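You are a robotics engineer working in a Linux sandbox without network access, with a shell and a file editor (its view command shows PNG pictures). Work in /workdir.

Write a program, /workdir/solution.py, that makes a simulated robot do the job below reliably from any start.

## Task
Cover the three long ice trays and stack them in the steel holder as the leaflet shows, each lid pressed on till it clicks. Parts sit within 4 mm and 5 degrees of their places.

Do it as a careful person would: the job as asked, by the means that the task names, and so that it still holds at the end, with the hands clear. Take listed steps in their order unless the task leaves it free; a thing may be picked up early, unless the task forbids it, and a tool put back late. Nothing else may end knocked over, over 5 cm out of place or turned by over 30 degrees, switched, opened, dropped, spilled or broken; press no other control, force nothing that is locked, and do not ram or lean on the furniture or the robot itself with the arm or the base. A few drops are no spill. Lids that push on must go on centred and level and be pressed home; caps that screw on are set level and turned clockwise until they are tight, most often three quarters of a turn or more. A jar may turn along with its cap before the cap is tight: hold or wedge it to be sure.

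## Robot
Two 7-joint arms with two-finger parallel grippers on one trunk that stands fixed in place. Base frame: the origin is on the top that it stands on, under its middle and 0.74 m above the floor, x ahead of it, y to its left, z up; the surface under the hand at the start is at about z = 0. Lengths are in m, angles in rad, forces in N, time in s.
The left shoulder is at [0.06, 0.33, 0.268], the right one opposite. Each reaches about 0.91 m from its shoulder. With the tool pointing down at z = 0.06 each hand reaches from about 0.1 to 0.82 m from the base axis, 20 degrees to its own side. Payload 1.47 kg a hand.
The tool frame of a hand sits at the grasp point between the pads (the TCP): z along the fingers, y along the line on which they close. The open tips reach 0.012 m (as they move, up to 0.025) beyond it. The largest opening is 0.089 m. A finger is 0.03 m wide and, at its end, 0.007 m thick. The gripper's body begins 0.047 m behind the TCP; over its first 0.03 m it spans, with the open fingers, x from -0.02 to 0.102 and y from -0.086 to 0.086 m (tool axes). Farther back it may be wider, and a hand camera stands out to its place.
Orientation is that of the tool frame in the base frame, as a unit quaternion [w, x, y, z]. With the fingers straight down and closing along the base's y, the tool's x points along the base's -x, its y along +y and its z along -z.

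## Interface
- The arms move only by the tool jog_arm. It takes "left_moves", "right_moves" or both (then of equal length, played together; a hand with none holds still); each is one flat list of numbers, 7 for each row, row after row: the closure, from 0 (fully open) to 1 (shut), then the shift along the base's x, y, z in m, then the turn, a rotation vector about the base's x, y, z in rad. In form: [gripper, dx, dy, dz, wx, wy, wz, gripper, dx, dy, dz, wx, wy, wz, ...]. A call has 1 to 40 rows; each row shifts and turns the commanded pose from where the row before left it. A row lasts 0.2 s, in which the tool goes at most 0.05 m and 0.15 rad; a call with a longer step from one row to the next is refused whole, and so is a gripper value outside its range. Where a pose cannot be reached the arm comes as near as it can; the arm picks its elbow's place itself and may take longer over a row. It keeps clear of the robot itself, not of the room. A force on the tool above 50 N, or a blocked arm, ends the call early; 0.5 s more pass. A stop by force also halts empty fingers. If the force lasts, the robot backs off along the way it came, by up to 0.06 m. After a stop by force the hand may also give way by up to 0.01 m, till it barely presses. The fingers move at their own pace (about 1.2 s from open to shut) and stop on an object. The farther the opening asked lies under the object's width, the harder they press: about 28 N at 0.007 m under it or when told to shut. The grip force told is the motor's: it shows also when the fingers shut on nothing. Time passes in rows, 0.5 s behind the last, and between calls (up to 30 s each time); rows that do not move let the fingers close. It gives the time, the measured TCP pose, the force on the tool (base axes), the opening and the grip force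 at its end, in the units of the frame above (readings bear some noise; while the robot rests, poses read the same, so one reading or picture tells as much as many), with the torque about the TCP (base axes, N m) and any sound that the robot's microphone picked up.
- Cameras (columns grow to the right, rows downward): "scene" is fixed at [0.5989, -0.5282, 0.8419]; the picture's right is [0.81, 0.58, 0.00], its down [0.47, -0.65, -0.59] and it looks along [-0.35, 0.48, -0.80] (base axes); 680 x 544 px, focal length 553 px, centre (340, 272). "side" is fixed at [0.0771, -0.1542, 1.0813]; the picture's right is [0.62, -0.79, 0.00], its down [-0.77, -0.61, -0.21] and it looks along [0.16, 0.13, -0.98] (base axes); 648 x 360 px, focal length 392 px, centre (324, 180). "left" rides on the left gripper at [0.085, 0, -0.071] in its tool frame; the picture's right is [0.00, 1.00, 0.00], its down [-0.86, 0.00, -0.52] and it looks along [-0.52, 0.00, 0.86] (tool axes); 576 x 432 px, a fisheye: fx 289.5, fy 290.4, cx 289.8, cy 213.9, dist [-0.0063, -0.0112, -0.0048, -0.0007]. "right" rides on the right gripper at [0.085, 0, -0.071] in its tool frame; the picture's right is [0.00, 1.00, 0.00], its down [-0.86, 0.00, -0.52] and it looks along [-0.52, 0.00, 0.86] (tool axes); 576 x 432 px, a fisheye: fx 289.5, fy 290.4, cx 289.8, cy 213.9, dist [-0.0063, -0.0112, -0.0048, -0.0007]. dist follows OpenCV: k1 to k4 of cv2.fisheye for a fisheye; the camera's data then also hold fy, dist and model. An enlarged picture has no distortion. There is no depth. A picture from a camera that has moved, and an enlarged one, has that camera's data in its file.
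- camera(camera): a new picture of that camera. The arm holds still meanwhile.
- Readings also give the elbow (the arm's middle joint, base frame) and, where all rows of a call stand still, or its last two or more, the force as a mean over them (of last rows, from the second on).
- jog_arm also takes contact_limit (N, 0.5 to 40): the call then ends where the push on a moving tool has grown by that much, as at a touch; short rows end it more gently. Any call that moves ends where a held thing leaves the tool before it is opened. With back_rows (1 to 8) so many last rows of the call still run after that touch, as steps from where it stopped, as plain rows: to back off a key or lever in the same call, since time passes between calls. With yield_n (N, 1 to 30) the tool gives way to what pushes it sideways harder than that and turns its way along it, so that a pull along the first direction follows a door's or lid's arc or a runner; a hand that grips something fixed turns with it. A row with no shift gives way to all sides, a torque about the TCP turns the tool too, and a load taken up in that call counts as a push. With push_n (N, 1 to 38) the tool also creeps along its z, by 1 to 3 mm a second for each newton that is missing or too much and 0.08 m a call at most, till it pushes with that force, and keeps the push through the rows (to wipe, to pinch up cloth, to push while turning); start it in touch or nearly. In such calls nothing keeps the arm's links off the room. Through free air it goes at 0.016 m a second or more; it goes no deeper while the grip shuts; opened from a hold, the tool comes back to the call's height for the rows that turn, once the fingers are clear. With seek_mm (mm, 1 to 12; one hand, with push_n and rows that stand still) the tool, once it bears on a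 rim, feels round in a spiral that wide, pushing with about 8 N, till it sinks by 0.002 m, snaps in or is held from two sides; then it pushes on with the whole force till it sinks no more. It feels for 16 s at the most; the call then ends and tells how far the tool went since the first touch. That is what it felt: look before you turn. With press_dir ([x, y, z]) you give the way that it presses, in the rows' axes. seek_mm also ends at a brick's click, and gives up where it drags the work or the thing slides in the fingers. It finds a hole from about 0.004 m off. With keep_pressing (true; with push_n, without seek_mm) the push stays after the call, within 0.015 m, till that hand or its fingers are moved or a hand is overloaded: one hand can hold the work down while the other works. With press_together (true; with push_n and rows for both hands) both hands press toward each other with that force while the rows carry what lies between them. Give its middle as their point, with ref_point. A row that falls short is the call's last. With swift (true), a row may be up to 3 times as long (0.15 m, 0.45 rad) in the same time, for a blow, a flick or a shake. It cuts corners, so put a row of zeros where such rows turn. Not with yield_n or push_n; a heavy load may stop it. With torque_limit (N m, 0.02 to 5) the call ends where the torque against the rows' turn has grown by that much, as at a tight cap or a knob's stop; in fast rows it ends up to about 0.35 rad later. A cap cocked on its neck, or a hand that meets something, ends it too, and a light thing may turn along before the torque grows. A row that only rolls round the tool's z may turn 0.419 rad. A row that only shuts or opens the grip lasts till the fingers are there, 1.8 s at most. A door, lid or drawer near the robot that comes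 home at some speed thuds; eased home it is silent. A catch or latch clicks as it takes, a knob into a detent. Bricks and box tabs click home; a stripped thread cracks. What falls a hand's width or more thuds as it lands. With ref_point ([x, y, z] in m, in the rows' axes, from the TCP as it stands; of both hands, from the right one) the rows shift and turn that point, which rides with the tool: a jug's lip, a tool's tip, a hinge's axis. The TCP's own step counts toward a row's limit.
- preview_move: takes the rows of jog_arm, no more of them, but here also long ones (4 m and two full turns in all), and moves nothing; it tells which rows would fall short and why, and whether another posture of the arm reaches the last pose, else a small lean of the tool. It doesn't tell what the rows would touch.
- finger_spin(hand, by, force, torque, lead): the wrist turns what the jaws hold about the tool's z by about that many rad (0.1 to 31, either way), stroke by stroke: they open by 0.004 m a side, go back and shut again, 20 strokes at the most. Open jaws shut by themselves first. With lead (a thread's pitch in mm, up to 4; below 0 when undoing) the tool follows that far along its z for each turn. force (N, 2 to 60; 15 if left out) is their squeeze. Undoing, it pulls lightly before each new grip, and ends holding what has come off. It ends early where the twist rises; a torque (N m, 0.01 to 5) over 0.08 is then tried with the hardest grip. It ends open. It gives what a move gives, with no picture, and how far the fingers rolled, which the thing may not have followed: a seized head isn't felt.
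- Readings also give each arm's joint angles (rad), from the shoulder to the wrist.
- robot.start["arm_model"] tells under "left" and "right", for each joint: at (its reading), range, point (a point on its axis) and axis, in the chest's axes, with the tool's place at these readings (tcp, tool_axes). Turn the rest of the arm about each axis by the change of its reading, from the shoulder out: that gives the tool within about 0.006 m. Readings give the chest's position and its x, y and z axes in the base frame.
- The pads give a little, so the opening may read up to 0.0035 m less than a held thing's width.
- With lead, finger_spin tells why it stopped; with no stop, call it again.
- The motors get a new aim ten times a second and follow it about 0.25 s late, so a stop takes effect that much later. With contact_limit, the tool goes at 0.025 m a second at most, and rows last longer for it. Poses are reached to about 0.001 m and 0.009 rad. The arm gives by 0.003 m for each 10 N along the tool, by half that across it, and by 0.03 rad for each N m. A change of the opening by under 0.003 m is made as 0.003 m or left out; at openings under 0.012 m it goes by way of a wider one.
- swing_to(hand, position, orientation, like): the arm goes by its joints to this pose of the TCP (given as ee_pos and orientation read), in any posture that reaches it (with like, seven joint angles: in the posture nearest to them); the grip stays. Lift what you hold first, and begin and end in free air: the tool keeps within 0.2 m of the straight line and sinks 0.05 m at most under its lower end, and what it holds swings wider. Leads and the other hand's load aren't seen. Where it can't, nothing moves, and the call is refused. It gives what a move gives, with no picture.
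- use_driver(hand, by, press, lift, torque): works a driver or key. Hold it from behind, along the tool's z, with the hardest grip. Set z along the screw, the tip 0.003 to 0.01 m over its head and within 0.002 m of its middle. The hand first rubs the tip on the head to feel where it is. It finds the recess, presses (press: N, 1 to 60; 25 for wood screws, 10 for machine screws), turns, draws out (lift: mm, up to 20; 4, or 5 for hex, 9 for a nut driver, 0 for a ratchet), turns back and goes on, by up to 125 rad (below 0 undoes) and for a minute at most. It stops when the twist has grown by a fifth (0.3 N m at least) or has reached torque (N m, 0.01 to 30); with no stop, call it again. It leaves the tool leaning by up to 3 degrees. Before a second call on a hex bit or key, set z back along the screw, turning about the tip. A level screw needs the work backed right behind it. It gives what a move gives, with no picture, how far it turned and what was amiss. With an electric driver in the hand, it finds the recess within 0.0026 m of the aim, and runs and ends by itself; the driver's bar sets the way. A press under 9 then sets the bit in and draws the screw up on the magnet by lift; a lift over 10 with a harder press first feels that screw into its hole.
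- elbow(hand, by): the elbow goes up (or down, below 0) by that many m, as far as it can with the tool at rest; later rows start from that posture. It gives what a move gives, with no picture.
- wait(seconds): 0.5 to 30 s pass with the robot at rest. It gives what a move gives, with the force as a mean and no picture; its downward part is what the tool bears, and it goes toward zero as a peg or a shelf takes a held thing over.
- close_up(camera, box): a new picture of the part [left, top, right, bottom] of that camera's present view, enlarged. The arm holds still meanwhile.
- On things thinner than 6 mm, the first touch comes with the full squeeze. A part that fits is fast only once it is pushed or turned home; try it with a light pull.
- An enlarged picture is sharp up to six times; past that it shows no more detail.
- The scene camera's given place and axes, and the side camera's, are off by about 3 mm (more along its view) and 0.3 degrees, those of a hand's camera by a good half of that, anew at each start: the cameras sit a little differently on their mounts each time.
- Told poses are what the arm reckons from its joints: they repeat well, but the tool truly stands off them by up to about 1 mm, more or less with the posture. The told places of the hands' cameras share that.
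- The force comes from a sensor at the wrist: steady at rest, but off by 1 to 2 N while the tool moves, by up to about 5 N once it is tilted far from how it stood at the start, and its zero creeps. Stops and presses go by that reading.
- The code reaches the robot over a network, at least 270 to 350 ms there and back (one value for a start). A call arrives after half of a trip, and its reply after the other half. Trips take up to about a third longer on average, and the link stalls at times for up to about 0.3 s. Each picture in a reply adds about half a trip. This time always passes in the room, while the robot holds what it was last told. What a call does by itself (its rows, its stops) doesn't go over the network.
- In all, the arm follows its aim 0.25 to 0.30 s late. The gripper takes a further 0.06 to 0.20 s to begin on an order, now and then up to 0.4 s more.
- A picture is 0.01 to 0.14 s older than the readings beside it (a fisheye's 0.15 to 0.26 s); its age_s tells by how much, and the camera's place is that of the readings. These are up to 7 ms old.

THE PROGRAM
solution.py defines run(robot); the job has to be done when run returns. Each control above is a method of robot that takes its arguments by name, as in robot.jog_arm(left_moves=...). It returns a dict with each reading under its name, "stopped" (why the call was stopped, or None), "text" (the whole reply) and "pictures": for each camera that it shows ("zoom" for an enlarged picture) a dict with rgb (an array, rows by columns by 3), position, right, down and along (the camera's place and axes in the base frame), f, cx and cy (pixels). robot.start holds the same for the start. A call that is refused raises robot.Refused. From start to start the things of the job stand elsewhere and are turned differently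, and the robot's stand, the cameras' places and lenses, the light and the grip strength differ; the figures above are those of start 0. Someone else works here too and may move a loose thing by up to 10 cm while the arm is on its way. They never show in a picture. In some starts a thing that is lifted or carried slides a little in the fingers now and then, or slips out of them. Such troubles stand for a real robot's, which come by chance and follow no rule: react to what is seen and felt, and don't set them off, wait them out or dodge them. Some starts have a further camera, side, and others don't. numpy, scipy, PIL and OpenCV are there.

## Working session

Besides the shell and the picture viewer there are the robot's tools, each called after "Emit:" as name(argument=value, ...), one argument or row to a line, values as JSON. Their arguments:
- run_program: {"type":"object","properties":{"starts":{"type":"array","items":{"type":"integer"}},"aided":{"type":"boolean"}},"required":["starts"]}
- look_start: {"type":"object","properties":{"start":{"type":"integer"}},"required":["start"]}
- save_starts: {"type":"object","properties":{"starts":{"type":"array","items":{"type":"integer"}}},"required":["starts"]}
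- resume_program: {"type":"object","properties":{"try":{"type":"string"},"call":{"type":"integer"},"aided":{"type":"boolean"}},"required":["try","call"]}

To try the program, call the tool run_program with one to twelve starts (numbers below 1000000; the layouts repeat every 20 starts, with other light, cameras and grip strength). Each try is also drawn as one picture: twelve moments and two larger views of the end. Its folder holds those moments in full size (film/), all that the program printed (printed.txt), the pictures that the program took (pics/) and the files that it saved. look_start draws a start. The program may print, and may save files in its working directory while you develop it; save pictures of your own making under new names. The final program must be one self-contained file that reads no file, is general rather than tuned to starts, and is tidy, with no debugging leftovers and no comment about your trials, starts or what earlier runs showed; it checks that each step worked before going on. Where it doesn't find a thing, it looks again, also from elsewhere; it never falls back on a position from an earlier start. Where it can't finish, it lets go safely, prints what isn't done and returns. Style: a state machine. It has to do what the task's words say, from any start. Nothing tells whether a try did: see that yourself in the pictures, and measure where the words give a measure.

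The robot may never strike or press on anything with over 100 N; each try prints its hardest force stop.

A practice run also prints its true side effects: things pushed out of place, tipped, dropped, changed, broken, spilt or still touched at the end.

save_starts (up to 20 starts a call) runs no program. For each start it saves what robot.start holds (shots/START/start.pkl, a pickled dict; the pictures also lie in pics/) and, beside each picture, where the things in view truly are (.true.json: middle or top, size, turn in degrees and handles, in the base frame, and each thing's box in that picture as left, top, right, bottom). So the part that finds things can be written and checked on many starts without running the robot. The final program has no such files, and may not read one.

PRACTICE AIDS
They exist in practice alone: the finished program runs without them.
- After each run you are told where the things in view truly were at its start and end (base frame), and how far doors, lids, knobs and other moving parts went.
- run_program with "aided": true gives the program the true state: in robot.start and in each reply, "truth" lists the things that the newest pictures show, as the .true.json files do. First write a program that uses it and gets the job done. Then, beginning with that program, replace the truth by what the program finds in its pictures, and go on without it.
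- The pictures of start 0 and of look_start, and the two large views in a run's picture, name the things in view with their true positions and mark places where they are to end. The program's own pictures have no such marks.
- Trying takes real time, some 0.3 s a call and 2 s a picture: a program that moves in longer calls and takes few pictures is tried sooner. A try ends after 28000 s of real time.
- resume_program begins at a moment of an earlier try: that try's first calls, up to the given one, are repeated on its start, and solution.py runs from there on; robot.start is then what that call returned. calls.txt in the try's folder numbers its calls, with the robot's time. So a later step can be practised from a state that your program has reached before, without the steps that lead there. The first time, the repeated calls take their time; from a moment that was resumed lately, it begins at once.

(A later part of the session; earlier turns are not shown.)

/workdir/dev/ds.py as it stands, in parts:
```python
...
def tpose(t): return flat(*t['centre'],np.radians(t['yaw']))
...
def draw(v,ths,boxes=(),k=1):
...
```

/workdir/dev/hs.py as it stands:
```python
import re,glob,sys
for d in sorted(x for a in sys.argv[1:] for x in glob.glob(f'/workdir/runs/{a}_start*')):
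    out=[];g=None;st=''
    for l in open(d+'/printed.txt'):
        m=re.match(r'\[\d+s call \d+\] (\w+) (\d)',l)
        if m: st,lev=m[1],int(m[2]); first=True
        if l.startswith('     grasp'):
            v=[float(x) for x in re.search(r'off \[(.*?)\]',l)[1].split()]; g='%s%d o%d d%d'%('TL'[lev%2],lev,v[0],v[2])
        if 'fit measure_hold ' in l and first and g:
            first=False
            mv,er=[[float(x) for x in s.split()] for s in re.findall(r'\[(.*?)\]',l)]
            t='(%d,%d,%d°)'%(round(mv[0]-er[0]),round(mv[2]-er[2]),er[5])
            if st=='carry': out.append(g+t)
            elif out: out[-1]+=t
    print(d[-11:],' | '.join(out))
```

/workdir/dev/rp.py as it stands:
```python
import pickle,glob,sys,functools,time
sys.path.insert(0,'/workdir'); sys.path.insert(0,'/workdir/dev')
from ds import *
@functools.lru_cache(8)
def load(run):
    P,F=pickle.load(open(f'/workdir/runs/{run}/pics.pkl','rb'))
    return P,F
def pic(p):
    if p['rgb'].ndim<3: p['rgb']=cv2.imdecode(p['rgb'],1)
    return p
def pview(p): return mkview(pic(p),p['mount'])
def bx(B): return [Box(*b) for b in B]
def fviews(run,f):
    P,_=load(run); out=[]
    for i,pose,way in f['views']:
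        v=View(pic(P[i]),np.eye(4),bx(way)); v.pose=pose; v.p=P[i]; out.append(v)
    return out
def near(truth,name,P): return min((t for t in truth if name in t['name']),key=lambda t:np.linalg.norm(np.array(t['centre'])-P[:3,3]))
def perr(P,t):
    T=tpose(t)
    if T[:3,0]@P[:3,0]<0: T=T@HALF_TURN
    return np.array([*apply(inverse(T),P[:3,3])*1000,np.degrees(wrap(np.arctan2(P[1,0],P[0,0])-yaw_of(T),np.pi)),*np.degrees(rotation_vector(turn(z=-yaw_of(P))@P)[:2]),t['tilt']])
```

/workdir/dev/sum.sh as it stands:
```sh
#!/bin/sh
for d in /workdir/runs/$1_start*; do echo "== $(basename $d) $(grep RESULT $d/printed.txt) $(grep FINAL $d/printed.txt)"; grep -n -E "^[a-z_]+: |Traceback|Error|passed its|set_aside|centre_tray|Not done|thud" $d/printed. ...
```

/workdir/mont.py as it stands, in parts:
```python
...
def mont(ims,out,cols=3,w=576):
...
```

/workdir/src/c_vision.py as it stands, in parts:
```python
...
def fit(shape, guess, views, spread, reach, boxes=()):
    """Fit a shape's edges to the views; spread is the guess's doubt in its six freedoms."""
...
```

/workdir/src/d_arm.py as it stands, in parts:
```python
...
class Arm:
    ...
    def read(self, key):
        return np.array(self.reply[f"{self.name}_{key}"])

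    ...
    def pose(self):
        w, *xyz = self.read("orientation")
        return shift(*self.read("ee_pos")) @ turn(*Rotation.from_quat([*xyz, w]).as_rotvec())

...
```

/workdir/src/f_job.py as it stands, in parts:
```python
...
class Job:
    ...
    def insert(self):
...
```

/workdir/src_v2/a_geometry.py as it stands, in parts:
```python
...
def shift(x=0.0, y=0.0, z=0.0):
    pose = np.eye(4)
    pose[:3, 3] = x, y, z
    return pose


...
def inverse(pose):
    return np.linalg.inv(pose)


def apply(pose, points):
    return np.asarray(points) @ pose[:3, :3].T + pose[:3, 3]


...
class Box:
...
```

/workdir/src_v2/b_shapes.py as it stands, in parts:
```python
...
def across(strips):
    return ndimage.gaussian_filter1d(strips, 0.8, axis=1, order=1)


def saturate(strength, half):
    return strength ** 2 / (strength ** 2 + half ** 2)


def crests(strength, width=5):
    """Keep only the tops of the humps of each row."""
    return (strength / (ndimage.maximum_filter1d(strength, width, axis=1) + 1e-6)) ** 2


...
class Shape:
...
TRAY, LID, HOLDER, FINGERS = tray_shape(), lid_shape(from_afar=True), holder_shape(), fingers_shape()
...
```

```bash
cd /workdir && dev/sum.sh 020 14; grep -h -E "push_n" runs/020_start3[89]/printed.txt | cut -c1-120; grep -c "] carry" runs/020*/printed.txt
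```

```text
== 020_start22 RESULT 6 setbacks 0 cpu 24 FINAL [(0.0, 0.0, 28, 1, 0), (0.0, 0.0, 47, 1, 0), (0.0, 0.0, 71, 1, 0), (0.0, 0.0, 89, 1, 0), (0.8, -0.6, 113, 1, 0), (0.8, -0.6, 132, 1, 0)]
70:[266s call 156] centre_tray 2
== 020_start30 RESULT 6 setbacks 3 cpu 65 FINAL [(1.0, 0.0, 28, 0, 0), (1.0, 0.0, 47, 0, 0), (0.0, -0.0, 71, 0, 0), (0.0, -0.0, 89, 0, 0), (-1.0, -0.0, 113, 0, 0), (-1.0, -0.0, 132, 0, 0)]
80:     jog {}  | heard thud z 0.1992  F [0. 0. 0.] 0.0367 0.0
81:pick: the part slipped out of the fingers
96:press_lid: there is no lid on the tray
144:[575s call 353] centre_tray 4
150:check_tray: the holder is not where it was
== 020_start38 RESULT 6 setbacks 0 cpu 23 FINAL [(1.4, 0.3, 28, 0, 0), (1.4, 0.3, 47, 0, 0), (2.2, -0.2, 71, 0, 0), (2.2, -0.2, 89, 0, 0), (1.4, 0.3, 113, 0, 0), (1.4, 0.3, 132, 0, 0)]
71:[261s call 158] centre_tray 2
== 020_start39 RESULT 6 setbacks 0 cpu 24 FINAL [(0.9, -0.3, 28, -1, 0), (0.9, -0.3, 47, -1, 0), (0.9, -0.3, 71, -1, 0), (0.9, -0.3, 89, -1, 0), (-0.3, -0.9, 113, 0, 0), (-0.3, -0.9, 132, 0, 0)]
== 020_start40 RESULT 6 setbacks 2 cpu 52 FINAL [(-0.0, 0.0, 28, 1, 0), (-0.0, 0.0, 47, 1, 0), (1.1, -0.9, 71, 1, 0), (1.1, -0.9, 89, 0, 0), (0.1, -1.0, 113, 0, 0), (0.1, -1.0, 132, 1, 0)]
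31:[130s call 85] centre_tray 0
129:pick: the part slipped out of the fingers
142:press_lid: there is no lid on the tray
== 020_start41 RESULT 6 setbacks 0 cpu 23 FINAL [(0.0, 0.0, 28, 0, 0), (0.0, 0.0, 47, 0, 0), (-0.1, 1.0, 71, 0, 0), (-0.1, 1.0, 89, 0, 0), (0.8, 2.1, 113, 0, 0), (0.8, 2.1, 132, 1, 0)]
== 020_start42 RESULT 6 setbacks 0 cpu 25 FINAL [(0.0, 0.0, 28, 0, 0), (0.0, 0.0, 47, 0, 0), (0.8, -0.6, 71, 0, 0), (0.8, -0.6, 89, 0, 0), (0.6, 0.8, 113, 0, 0), (0.6, 0.8, 132, 1, 0)]
== 020_start43 RESULT 6 setbacks 0 cpu 24 FINAL [(0.8, 0.7, 28, 1, 0), (0.8, 0.7, 47, 1, 0), (-0.7, 0.8, 71, 0, 0), (-0.7, 0.8, 89, 0, 0), (-0.7, 0.8, 113, 0, 0), (-0.7, 0.8, 132, 0, 0)]
== 020_start44 RESULT 6 setbacks 0 cpu 25 FINAL [(-0.0, -0.0, 28, 0, 0), (-0.0, -0.0, 47, 0, 0), (-1.0, -0.2, 71, 0, 0), (-1.0, -0.2, 89, 0, 0), (-2.0, -0.4, 113, 0, 0), (-2.0, -0.4, 132, 0, 0)]
110:[402s call 232] centre_tray 4
117:[420s call 243] centre_tray 4
== 020_start45 RESULT 6 setbacks 3 cpu 53 FINAL [(0.9, -0.4, 28, 0, 0), (0.9, -0.4, 47, 0, 0), (1.9, -0.7, 71, 0, 0), (1.9, -0.7, 89, 0, 0), (1.5, -1.7, 113, 0, 0), (1.5, -1.7, 132, 0, 0)]
47:insert: the lid did not go down into the holder
49:[176s call 110] set_aside 1
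52:     jog {} row 10 (right hand): the held thing left the tool;  | heard thud z 0.1999  F [-0.5  0.9 -0.4] 0.0378 0.0
53:set_aside: the part slipped out of the fingers
70:press_lid: there is no lid on the tray
160:[592s call 376] centre_tray 4
167:[609s call 387] centre_tray 4
     jog {'push_n': 10}  | heard None z 0.0760 [-13.8   0.4  15.3] F [-1.1 -2.6  9.1] 0.0205 0.2
     jog {'push_n': 18}  | heard snap z 0.0748 [-13.2   0.3  14.1] F [-2.9 -4.1 17.2] 0.0208 0.9
     jog {'push_n': 10}  | heard None z 0.1186 [ 0.  -0.5 15.1] F [-0.9 -2.4 10. ] 0.0198 0.1
     jog {'push_n': 18}  | heard snap z 0.1173 [ 0.5 -0.4 13.8] F [-2.9 -4.3 18.2] 0.0205 0.5
     jog {'push_n': 10}  | heard None z 0.1610 [-1.   0.2 14.1] F [-0.1 -0.4  9. ] 0.0195 0.1
     jog {'push_n': 18}  | heard None z 0.1607 [-1.7 -0.4 13.8] F [-1.4 -3.6 19.4] 0.0198 1.0
     jog {'push_n': 25}  | heard snap z 0.1596 [-1.6 -0.2 12.7] F [-0.9 -3.8 23.9] 0.0205 1.6
     jog {'push_n': 10}  | heard None z 0.0766 [-3.6 -1.3 14.8] F [-0.9 -1.   9.6] 0.0201 0.1
     jog {'push_n': 18}  | heard None z 0.0763 [-3.6 -1.6 14.5] F [-1.5 -2.6 17.5] 0.0205 1.4
     jog {'push_n': 25}  | heard snap z 0.0752 [-3.2 -1.7 13.4] F [-3.8 -6.  26.8] 0.0211 3.0
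     jog {'push_n': 10}  | heard None z 0.1192 [ 0.6 -1.5  7.8] F [-1.   0.   9.1] 0.0195 0.0
     jog {'push_n': 18}  | heard None z 0.1189 [ 0.4 -1.8  7.5] F [-1.4 -1.7 16.3] 0.0201 0.3
     jog {'push_n': 25}  | heard snap z 0.1179 [ 0.5 -1.7  6.5] F [-3.9 -4.1 26. ] 0.0205 2.1
     jog {'push_n': 10}  | heard None z 0.1618 [ 3.5 -0.9 11.5] F [-1.4 -0.8 10.5] 0.0195 0.1
     jog {'push_n': 18}  | heard snap z 0.1603 [ 3.5 -1.2 10. ] F [-1.9 -2.7 18.3] 0.0201 1.3
runs/020_start22/printed.txt:6
runs/020_start30/printed.txt:6
runs/020_start38/printed.txt:6
runs/020_start39/printed.txt:6
runs/020_start40/printed.txt:6
runs/020_start41/printed.txt:6
runs/020_start42/printed.txt:6
runs/020_start43/printed.txt:7
runs/020_start44/printed.txt:6
runs/020_start45/printed.txt:7
```

```bash
cd /workdir && sed -n 72,81p runs/020_start30/printed.txt | cut -c1-170; sed -n 138,150p runs/020_start30/printed.txt | cut -c1-170; echo; sed -n 121,129p runs/020_start40/printed.txt | cut -c1-170; grep TRUTH runs/020_start40/printed.txt | head -1 | cut -c1-600; echo; sed -n 32,54p runs/020_start45/printed.txt | cut -c1-170;  sed -n 154,176p runs/020_start45/printed.txt | cut -c1-170; python3 dev/hs.py 020
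```

```text
[280s call 159] plan 3
     grasp right off [-14.   0.  11.] lean -0.00 open 0.074 True strain 0.32
[282s call 161] sight_holder 3
     fit measure_holder 0.78 moved [ 0.8  0.5 -0.  -0.  -0.  -0.2] ERR [ 0.3  0.2 -0.   0.1  0.   0. ]
     fit measure_tray 0.80 moved [ 0.2 -0.7  0.2  0.1  0.1 -0. ] ERR [ 0.4  0.6 -0.3  0.   0.1  0. ]
[286s call 163] approach 3
     fit approach 0.74 moved [ 0.3 -0.  -0.1 -0.   0.1 -0.1] ERR [ 1.1  0.3 -0.9  0.4  0.5  0. ]
[295s call 166] pick 3
     jog {}  | heard thud z 0.1992  F [0. 0. 0.] 0.0367 0.0
pick: the part slipped out of the fingers
[563s call 344] set_down 4
     jog {'contact_limit': 4} row 13 (left hand): the force on the tool changed b | heard None z 0.1251 [-0.1 -0.1  0.2] F [ 0.5  0.  -2. ] 0.0464 25.0
     jog {'contact_limit': 4} row 4 (left hand): the force on the tool changed by | heard None z 0.1250 [-0.1 -0.2  0.1] F [ 0.8  0.8 -1.6] 0.0464 25.1
[574s call 351] check_tray 4
     fit measure_holder 0.56 moved [-0.1 -2.4  0.1  0.   0.  -0. ] ERR [-0.5 -2.6  0.1  0.2  0.   0. ]
     fit measure_tray 0.81 moved [ 0.6  1.6  0.4 -0.1  0.3 -0.1] ERR [-0.9 -1.   0.4  0.1  0.3  0. ]
[575s call 353] centre_tray 4
[582s call 355] set_down 4
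     jog {'contact_limit': 4} row 7 (left hand): the force on the tool changed by | heard None z 0.1249 [ 0.5 -0.6  0. ] F [ 0.4  0.8 -1.8] 0.0464 24.6
     jog {'contact_limit': 4} row 4 (left hand): the force on the tool changed by | heard None z 0.1252 [0.2 0.1 0.3] F [ 0.2  1.2 -1.4] 0.0464 23.8
[592s call 362] check_tray 4
     fit measure_holder 0.45 moved [ 0.   2.9 -0.1  0.  -0.   0. ] ERR [-0.4  0.3 -0.1  0.2  0.   0. ]
check_tray: the holder is not where it was

     grasp right off [-0.   0.   7.2] lean -0.30 open 0.074 True strain 0.08
[434s call 247] sight_holder 5
     fit measure_holder 0.86 moved [-1.2  0.8 -0.1 -0.  -0.  -0.2] ERR [-0.2  0.7 -0.1  0.3  0.   0. ]
     fit measure_tray 0.87 moved [-0.  -0.8 -0.4  0.   0.3  0.3] ERR [-0.3  0.9 -0.4  0.6  0.3  0. ]
[439s call 249] approach 5
     fit approach 0.63 moved [ 2.4  0.4 -0.1  0.   0.1 -0.9] ERR [-0.1  0.6 -0.1 -0.5 14.9 14. ]
[447s call 252] pick 5
     jog {'contact_limit': 4} row 10 (right hand): the force on the tool changed  | heard None z 0.0313  F [-0.5  0.   1.1] 0.0736 0.5
pick: the part slipped out of the fingers
      TRUTH [(' free', [0.349, 0.048, 0.065], 84.0, 0), ('black', [0.349, 0.049, 0.028], -95.0, 0), ('red i', [0.35, 0.049, 0.071], -95.0, 0), ('teal ', [0.35, 0.048, 0.113], -96.0, 0), ('milky', [0.132, -0.181, 0.007], 100.0, 0), ('milky', [0.35, 0.049, 0.089], -96.0, 0), ('milky', [0.349, 0.049, 0.047], -95.0, 0)]

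[131s call 86] plan 1
     grasp right off [ 0.  -0.   9.7] lean 0.10 open 0.074 True strain 0.00
[134s call 88] sight_holder 1
     fit measure_holder 0.74 moved [-0.2  1.3 -0.1 -0.  -0.  -1. ] ERR [ 0.8  0.1 -0.1 -0.3  0.   0. ]
     fit measure_tray 0.86 moved [ 0.8 -0.4  0.2  0.  -0.1  0.4] ERR [1.9 0.6 0.2 0.  0.1 0. ]
[138s call 90] approach 1
     fit approach 0.80 moved [-1.1  0.2 -0.2  0.   0.1  0.1] ERR [ 0.   1.1 -0.7  0.2  0.6  0. ]
[146s call 93] pick 1
[156s call 97] carry 1
     fit carry 0.70 moved [-0.8  0.9 -0.  -0.  -0.   0.2] ERR [ 0.   1.1 -0.  -0.1  0.   0. ]
     fit fit_held 0.84 moved [-1.6  0.6 -1.6 -0.  -0.2 -0. ] ERR [-2.7  0.5 -1.3  0.1  0.   1. ]
[167s call 106] insert 1
     jog {'contact_limit': 5} row 24 (right hand): the force on the tool changed  | heard None z 0.0907 [ 0.  -0.5 28.4] F [-0.1  0.4 -0.5] 0.0519 28.5
     jog {'contact_limit': 5} row 4 (right hand): the force on the tool changed b | heard None z 0.0878 [-0.  -0.7 25.5] F [ 0.2  0.3 -0.4] 0.053 28.0
     jog {'contact_limit': 5} row 3 (right hand): the force on the tool changed b | heard None z 0.0872 [ 0.4 -0.3 24.9] F [ 0.1 -0.1  0.4] 0.053 28.1
insert: the lid did not go down into the holder
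[176s call 110] recover 1
[176s call 110] set_aside 1
     preview 5 right hand would fall short: row 3 (row 3: the arm is stretched; short by 0.01 m and 0.0 rad; another posture of the arm reaches the last pose)
     preview 4 right hand would fall short: row 2 (row 2: the arm is stretched; short by 0.007 m and 0.0 rad; another posture of the arm reaches the last pose)
     jog {} row 10 (right hand): the held thing left the tool;  | heard thud z 0.1999  F [-0.5  0.9 -0.4] 0.0378 0.0
set_aside: the part slipped out of the fingers
[184s call 114] recover 1
[580s call 367] set_down 4
     jog {'contact_limit': 4} row 13 (left hand): the force on the tool changed b | heard None z 0.1376 [0.4 0.5 0.1] F [ 0.2  0.2 -2. ] 0.046 26.7
     jog {'contact_limit': 4} row 2 (left hand): the force on the tool changed by | heard None z 0.1376 [0.1 0.3 0.1] F [ 0.2  0.3 -2.1] 0.046 26.3
[591s call 374] check_tray 4
     fit measure_holder 0.61 moved [-0.1 -2.4  0.1 -0.  -0.   0.1] ERR [ 1.1 -1.8  0.1  0.1  0.   0. ]
     fit measure_tray 0.84 moved [ 0.3  2.7 -0.3 -0.1 -0.1  0.2] ERR [ 0.1  0.3 -0.3  0.3  0.1  0. ]
[592s call 376] centre_tray 4
[598s call 378] set_down 4
     jog {'contact_limit': 4} row 5 (left hand): the force on the tool changed by | heard None z 0.1385 [0.1 0.4 1. ] F [ 0.6  0.2 -2.7] 0.046 25.3
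     jog {'contact_limit': 4} row 3 (left hand): the force on the tool changed by | heard None z 0.1385 [0.  0.4 1. ] F [ 0.5  0.  -2.4] 0.046 25.9
[607s call 385] check_tray 4
     fit measure_holder 0.65 moved [ 0.1  2.7  0.  -0.  -0.  -0.1] ERR [1.2 0.9 0.  0.  0.  0. ]
     fit measure_tray 0.85 moved [ 0.6 -1.7 -0.2  0.1  0.3  0.1] ERR [ 0.4  0.9 -0.2  0.1  0.3  0. ]
[609s call 387] centre_tray 4
[615s call 389] set_down 4
     jog {'contact_limit': 4} row 7 (left hand): the force on the tool changed by | heard None z 0.1366 [-0.  -0.4 -0.9] F [ 0.5  0.3 -2.1] 0.046 26.2
     jog {'contact_limit': 4} row 2 (left hand): the force on the tool changed by | heard None z 0.1366 [-0.3 -0.5 -0.9] F [ 0.6  0.1 -2.1] 0.046 26.0
[625s call 396] check_tray 4
     fit measure_holder 0.64 moved [-0.1  0.1  0.  -0.  -0.  -0.1] ERR [ 1.1  1.1  0.  -0.   0.   0. ]
     fit measure_tray 0.81 moved [ 0.3 -1.6 -0.1  0.1  0.1 -0. ] ERR [ 0.8  0.8 -0.1 -0.   0.1  0. ]
[626s call 398] advance 5
[630s call 399] plan 5
     grasp right off [-0.   0.   3.2] lean -0.30 open 0.074 True strain 0.00
020_start22 
020_start30 
020_start38 
020_start39 
020_start40 
020_start41 
020_start42 
020_start43 
020_start44 
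020_start45 
```

```bash
cd /workdir/dev && sed -i "s/'fit measure_hold ' in l/('fit measure_hold ' in l or 'fit fit_held' in l)/" hs.py && cat > ho.py <<'E'
import sys; sys.path.insert(0,'/workdir/dev')
from rp import *
from multiprocessing import Pool
cv2.setNumThreads(1)
def one(run):
    out=[]
    for i,f in enumerate(load(run)[1]):
        if f['who']!='measure_holder': continue
        V=fviews(run,f); sh=Shape(HOLDER.edges,bx(f['own']),HOLDER.likelihood); t=near(f['truth'],'holder',f['guess'])
        if np.linalg.norm(np.array(t['centre'][:2])-f['guess'][:2,3])>0.008: continue
        r=fit(sh,f['guess'],V,f['spread'],f['reach']); e=perr(r.pose@shift(z=.065),t)
        T=tpose(t); sg=np.sign(apply(inverse(r.pose),V[0].pose[:3,3])[0])
        out.append((run,i,len(f['own'])-len(HOLDER.boxes),r.score,e[0]*sg,e[1]*sg,e[3]))
    load.cache_clear(); return out
if __name__=='__main__':
    with Pool(2) as p: R=sum(p.map(one,[d.split('/')[-1] for a in sys.argv[1:] for d in sorted(glob.glob(f'/workdir/runs/{a}*'))]),[])
    for c in range(7):
        A=np.array([r[3:] for r in R if r[2]==c]); print(c,len(A),np.percentile(A[:,0],[0,10,50]),A[:,1:].mean(0),A[:,1:].std(0),(np.abs(A[:,1:3])>1.7).sum(0))
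    print([(r[0],r[1],r[2],round(r[4],1),round(r[5],1)) for r in R if max(abs(r[4]),abs(r[5]))>2.0])
E
python3 ho.py 017 019 020 | sed 's/np.float64//g'
```

```text
0 28 [0.62 0.69 0.81] [-0.64 -0.2   0.15] [0.52 0.66 0.29] [1 1]
1 62 [0.57 0.71 0.79] [-0.66 -0.02  0.12] [0.84 0.63 0.29] [5 0]
2 28 [0.55 0.65 0.78] [-0.65 -0.21  0.12] [0.51 0.48 0.33] [0 0]
3 64 [0.48 0.65 0.79] [-0.74 -0.06  0.15] [0.83 0.6  0.29] [5 1]
4 31 [0.58 0.64 0.79] [-0.8  -0.2   0.16] [0.59 0.45 0.28] [1 0]
5 72 [0.46 0.52 0.71] [-0.57 -0.33  0.11] [0.9  0.89 0.43] [3 5]
6 3 [0.45 0.45 0.46] [-0.21 -0.43  0.14] [0.26 0.99 0.2 ] [0 1]
[('017_start23', 21, 3, (-2.3), (0.0)), ('019_start26', 7, 1, (-2.5), (0.5)), ('019_start32', 7, 1, (-2.6), (-0.4)), ('019_start32', 20, 3, (-3.6), (-0.1)), ('019_start32', 33, 5, (-3.5), (-0.0)), ('019_start33', 20, 3, (-3.2), (0.7)), ('019_start35', 35, 5, (-0.3), (-2.3)), ('020_start30', 30, 5, (-0.5), (-2.6)), ('020_start30', 32, 5, (5.0), (0.5)), ('020_start38', 30, 5, (0.2), (-2.5)), ('020_start42', 6, 1, (-3.7), (0.5)), ('020_start44', 6, 1, (-2.7), (-1.0)), ('020_start44', 17, 3, (-3.3), (-0.6)), ('020_start44', 28, 5, (-0.5), (-2.5))]
```

```bash
cd /workdir/dev && cat > /tmp/v.py <<'E'
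import sys; sys.path.insert(0,'/workdir/dev')
from rp import *
ims=[]
for run,i in (('019_start32',20),('020_start42',6),('020_start44',17),('020_start30',30),('020_start38',30),('020_start44',28)):
    f=load(run)[1][i]; V=fviews(run,f); sh=Shape(HOLDER.edges,bx(f['own']),HOLDER.likelihood)
    r=fit(sh,f['guess'],V,f['spread'],f['reach']); im=draw(V[0],[r],k=2); ims.append(im[:,250:900])
mont(ims,'/tmp/m.png',3,520)
E
python3 /tmp/v.py
```

```text
(no output)
```

View /tmp/m.png

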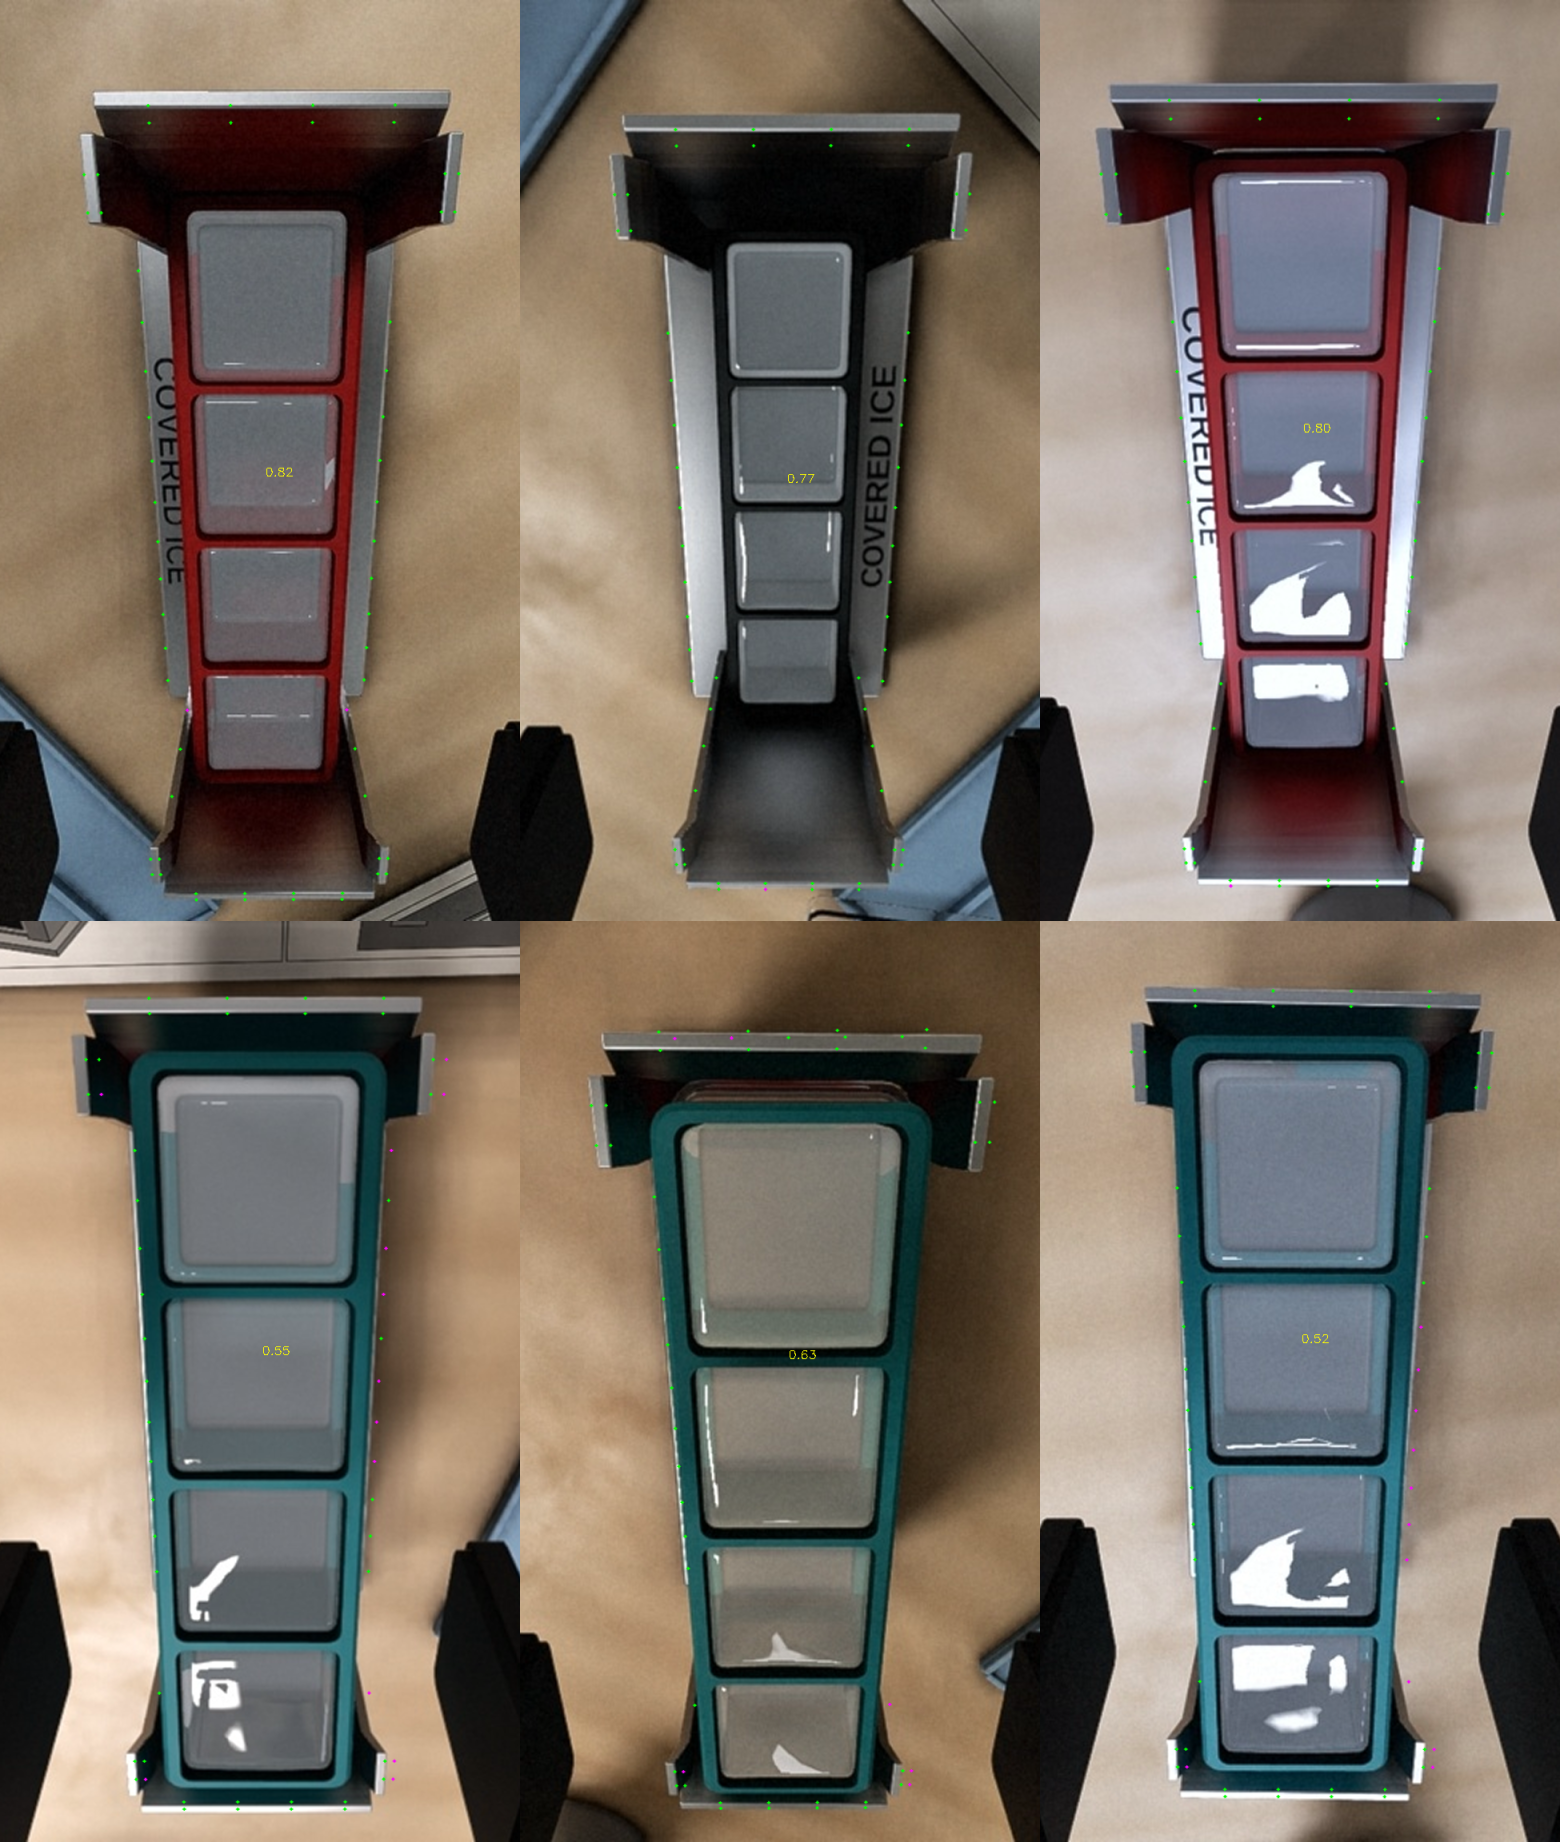

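```bash
cd /workdir/dev && cat > ho.py <<'E'
import sys; sys.path.insert(0,'/workdir/dev')
from rp import *
from multiprocessing import Pool
cv2.setNumThreads(1)
def mk(h,w=0):
    def f(strips,scale):
        s=np.linalg.norm(across(np.exp(strips/2)),axis=2); return saturate(s,h)*crests(s,5+2*round(w*scale))
    return f
VAR={'old':(colour_step,0),'infl':(colour_step,0.003),'s.25':(mk(.25),.003),'s.4':(mk(.4),.003),'s.25w':(mk(.25,.0008),.003),'s.6':(mk(.6),.003)}
def one(run):
    out=[]; rng=np.random.default_rng(1)
    for i,f in enumerate(load(run)[1]):
        if f['who'] not in('measure_holder','carry'): continue
        V=fviews(run,f); t=near(f['truth'],'holder',f['guess']); n=len(HOLDER.boxes)
        if np.linalg.norm(np.array(t['centre'][:2])-f['guess'][:2,3])>0.008: continue
        an=rng.uniform(0,6.28) if i%2 else rng.choice([0,np.pi]); d=rng.uniform(.015,.08)
        for name,(lk,inf) in VAR.items():
            sh=Shape(HOLDER.edges,HOLDER.boxes+[Box(b.pose,b.half+(0,inf,0)) for b in bx(f['own'])[n:]],lk)
            r=fit(sh,f['guess'],V,f['spread'],f['reach']); e=perr(r.pose@shift(z=.065),t)
            fs=fit(sh,f['guess']@shift(d*np.cos(an),d*np.sin(an)),V,f['spread'],f['reach']).score
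            sg=np.sign(apply(inverse(r.pose),V[0].pose[:3,3])[0])
            out.append((name,f['who'],len(f['own'])-n,r.score,fs,e[0]*sg,e[1]*sg,e[3]))
    load.cache_clear(); return out
if __name__=='__main__':
    with Pool(2) as p: R=sum(p.map(one,[d.split('/')[-1] for a in sys.argv[1:] for d in sorted(glob.glob(f'/workdir/runs/{a}*'))]),[])
    for who,cs in (('measure_holder',range(5)),('measure_holder',(5,6)),('carry',range(7))):
      for name in VAR:
        A=np.array([r[3:] for r in R if r[2] in cs and r[0]==name and r[1]==who]); print(who,cs,name,len(A),np.percentile(A[:,0],[0,5,50]),'false',np.percentile(A[:,1],[50,90,100]),A[:,2:].mean(0),A[:,2:].std(0),(np.abs(A[:,2:4])>1.9).sum(0))
E
python3 ho.py 017 019 020
```

```text
measure_holder range(0, 5) old 213 [0.48 0.62 0.79] false [0.28 0.39 0.53] [-0.7  -0.11  0.14] [0.73 0.59 0.29] [10  1]
measure_holder range(0, 5) infl 213 [0.48 0.62 0.79] false [0.28 0.39 0.53] [-0.73 -0.11  0.13] [0.78 0.6  0.29] [12  1]
measure_holder range(0, 5) s.25 213 [0.49 0.59 0.79] false [0.28 0.38 0.5 ] [-0.65 -0.08  0.14] [0.67 0.63 0.3 ] [6 3]
measure_holder range(0, 5) s.4 213 [0.42 0.55 0.76] false [0.23 0.33 0.46] [-0.64 -0.13  0.14] [0.65 0.6  0.28] [5 1]
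measure_holder range(0, 5) s.25w 213 [0.43 0.55 0.74] false [0.27 0.36 0.49] [-0.57 -0.16  0.15] [0.63 0.56 0.28] [3 1]
measure_holder range(0, 5) s.6 213 [0.37 0.5  0.7 ] false [0.19 0.28 0.41] [-0.65 -0.15  0.15] [0.66 0.57 0.28] [6 1]
measure_holder (5, 6) old 75 [0.45 0.47 0.7 ] false [0.25 0.37 0.63] [-0.56 -0.33  0.11] [0.89 0.9  0.42] [3 4]
measure_holder (5, 6) infl 75 [0.45 0.52 0.83] false [0.22 0.38 0.67] [-0.57 -0.13  0.1 ] [0.89 0.67 0.27] [3 1]
measure_holder (5, 6) s.25 75 [0.32 0.48 0.86] false [0.22 0.4  0.68] [-0.53 -0.13  0.1 ] [1.01 0.66 0.27] [3 1]
measure_holder (5, 6) s.4 75 [0.41 0.46 0.81] false [0.19 0.3  0.64] [-0.61 -0.14  0.1 ] [0.52 0.67 0.27] [1 1]
measure_holder (5, 6) s.25w 75 [0.38 0.42 0.75] false [0.19 0.32 0.66] [-0.53 -0.14  0.1 ] [0.57 0.66 0.28] [1 1]
measure_holder (5, 6) s.6 75 [0.38 0.44 0.77] false [0.15 0.25 0.6 ] [-0.61 -0.13  0.1 ] [0.52 0.67 0.27] [0 1]
carry range(0, 7) old 173 [0.4  0.42 0.74] false [0.18 0.3  0.55] [-0.6  -0.15  0.16] [0.75 1.23 0.3 ] [ 5 22]
carry range(0, 7) infl 173 [0.39 0.42 0.74] false [0.17 0.3  0.55] [-0.61 -0.06  0.15] [0.75 1.17 0.3 ] [ 5 19]
carry range(0, 7) s.25 173 [0.41 0.43 0.74] false [0.18 0.29 0.5 ] [-0.58 -0.05  0.14] [0.67 1.13 0.29] [ 3 18]
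carry range(0, 7) s.4 173 [0.37 0.39 0.71] false [0.13 0.23 0.41] [-0.57 -0.04  0.14] [0.67 1.09 0.29] [ 3 15]
carry range(0, 7) s.25w 173 [0.35 0.39 0.69] false [0.16 0.26 0.47] [-0.59 -0.15  0.16] [0.7  1.2  0.32] [ 4 20]
carry range(0, 7) s.6 173 [0.33 0.35 0.65] false [0.1  0.19 0.35] [-0.58 -0.07  0.15] [0.7  1.08 0.3 ] [ 4 16]
```

```bash
cd /workdir/dev && python3 - <<'E'
s=open('ho.py').read()
s=s.replace("s=np.linalg.norm(across(np.exp(strips/2)),axis=2); return saturate(s,h)*crests(s,5+2*round(w*scale))","s=np.linalg.norm(across(np.exp(strips/2)),axis=2)\n        if w: return saturate(s,w*np.median(s,axis=1,keepdims=True)+h)*crests(s)\n        return saturate(s,h)*crests(s)")
s=s.replace(s[s.index('VAR='):s.index('def one')],"VAR={'s.35':(mk(.35),.003,.00025),'s.35z':(mk(.35),.003,.001),'m2':(mk(.15,2),.003,.00025),'m2z':(mk(.15,2),.003,.001),'m4z':(mk(.05,4),.003,.001),'oldz':(colour_step,.003,.001)}\n")
s=s.replace("(lk,inf) in","(lk,inf,zs) in").replace("            sh=Shape(","            f['spread']=f['spread'].copy(); f['spread'][2]=zs\n            sh=Shape(")
s=s.replace("('measure_holder','carry'): continue","('measure_holder',): continue").replace(",('carry',range(7))","")
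open('ho.py','w').write(s)
E
python3 ho.py 017 019 020
```

```text
measure_holder range(0, 5) s.35 213 [0.44 0.57 0.77] false [0.24 0.33 0.51] [-0.64 -0.13  0.14] [0.65 0.6  0.28] [5 1]
measure_holder range(0, 5) s.35z 213 [0.44 0.59 0.76] false [0.24 0.33 0.51] [-0.86 -0.11  0.14] [0.87 0.59 0.28] [26  0]
measure_holder range(0, 5) m2 213 [0.4  0.55 0.75] false [0.24 0.31 0.49] [-0.64 -0.13  0.14] [0.64 0.59 0.29] [5 1]
measure_holder range(0, 5) m2z 213 [0.4  0.55 0.74] false [0.24 0.32 0.49] [-0.89 -0.13  0.14] [0.9  0.59 0.28] [29  2]
measure_holder range(0, 5) m4z 213 [0.36 0.52 0.7 ] false [0.21 0.28 0.46] [-0.82 -0.13  0.15] [0.85 0.58 0.28] [24  2]
measure_holder range(0, 5) oldz 213 [0.48 0.64 0.81] false [0.28 0.38 0.57] [-1.47 -0.13  0.15] [1.19 0.58 0.28] [78  1]
measure_holder (5, 6) s.35 75 [0.3  0.47 0.83] false [0.17 0.32 0.46] [-0.52 -0.14  0.1 ] [0.98 0.67 0.27] [2 1]
measure_holder (5, 6) s.35z 75 [0.42 0.47 0.84] false [0.18 0.37 0.59] [-0.67 -0.14  0.1 ] [0.56 0.66 0.27] [2 1]
measure_holder (5, 6) m2 75 [0.31 0.47 0.82] false [0.16 0.35 0.59] [-0.51 -0.13  0.1 ] [0.98 0.66 0.27] [1 1]
measure_holder (5, 6) m2z 75 [0.32 0.48 0.84] false [0.18 0.37 0.59] [-0.62 -0.14  0.1 ] [0.97 0.66 0.27] [3 1]
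measure_holder (5, 6) m4z 75 [0.41 0.47 0.81] false [0.17 0.38 0.56] [-0.69 -0.14  0.1 ] [0.6  0.66 0.27] [2 1]
measure_holder (5, 6) oldz 75 [0.46 0.64 0.85] false [0.2  0.4  0.55] [-0.76 -0.15  0.1 ] [0.75 0.66 0.28] [5 1]
```

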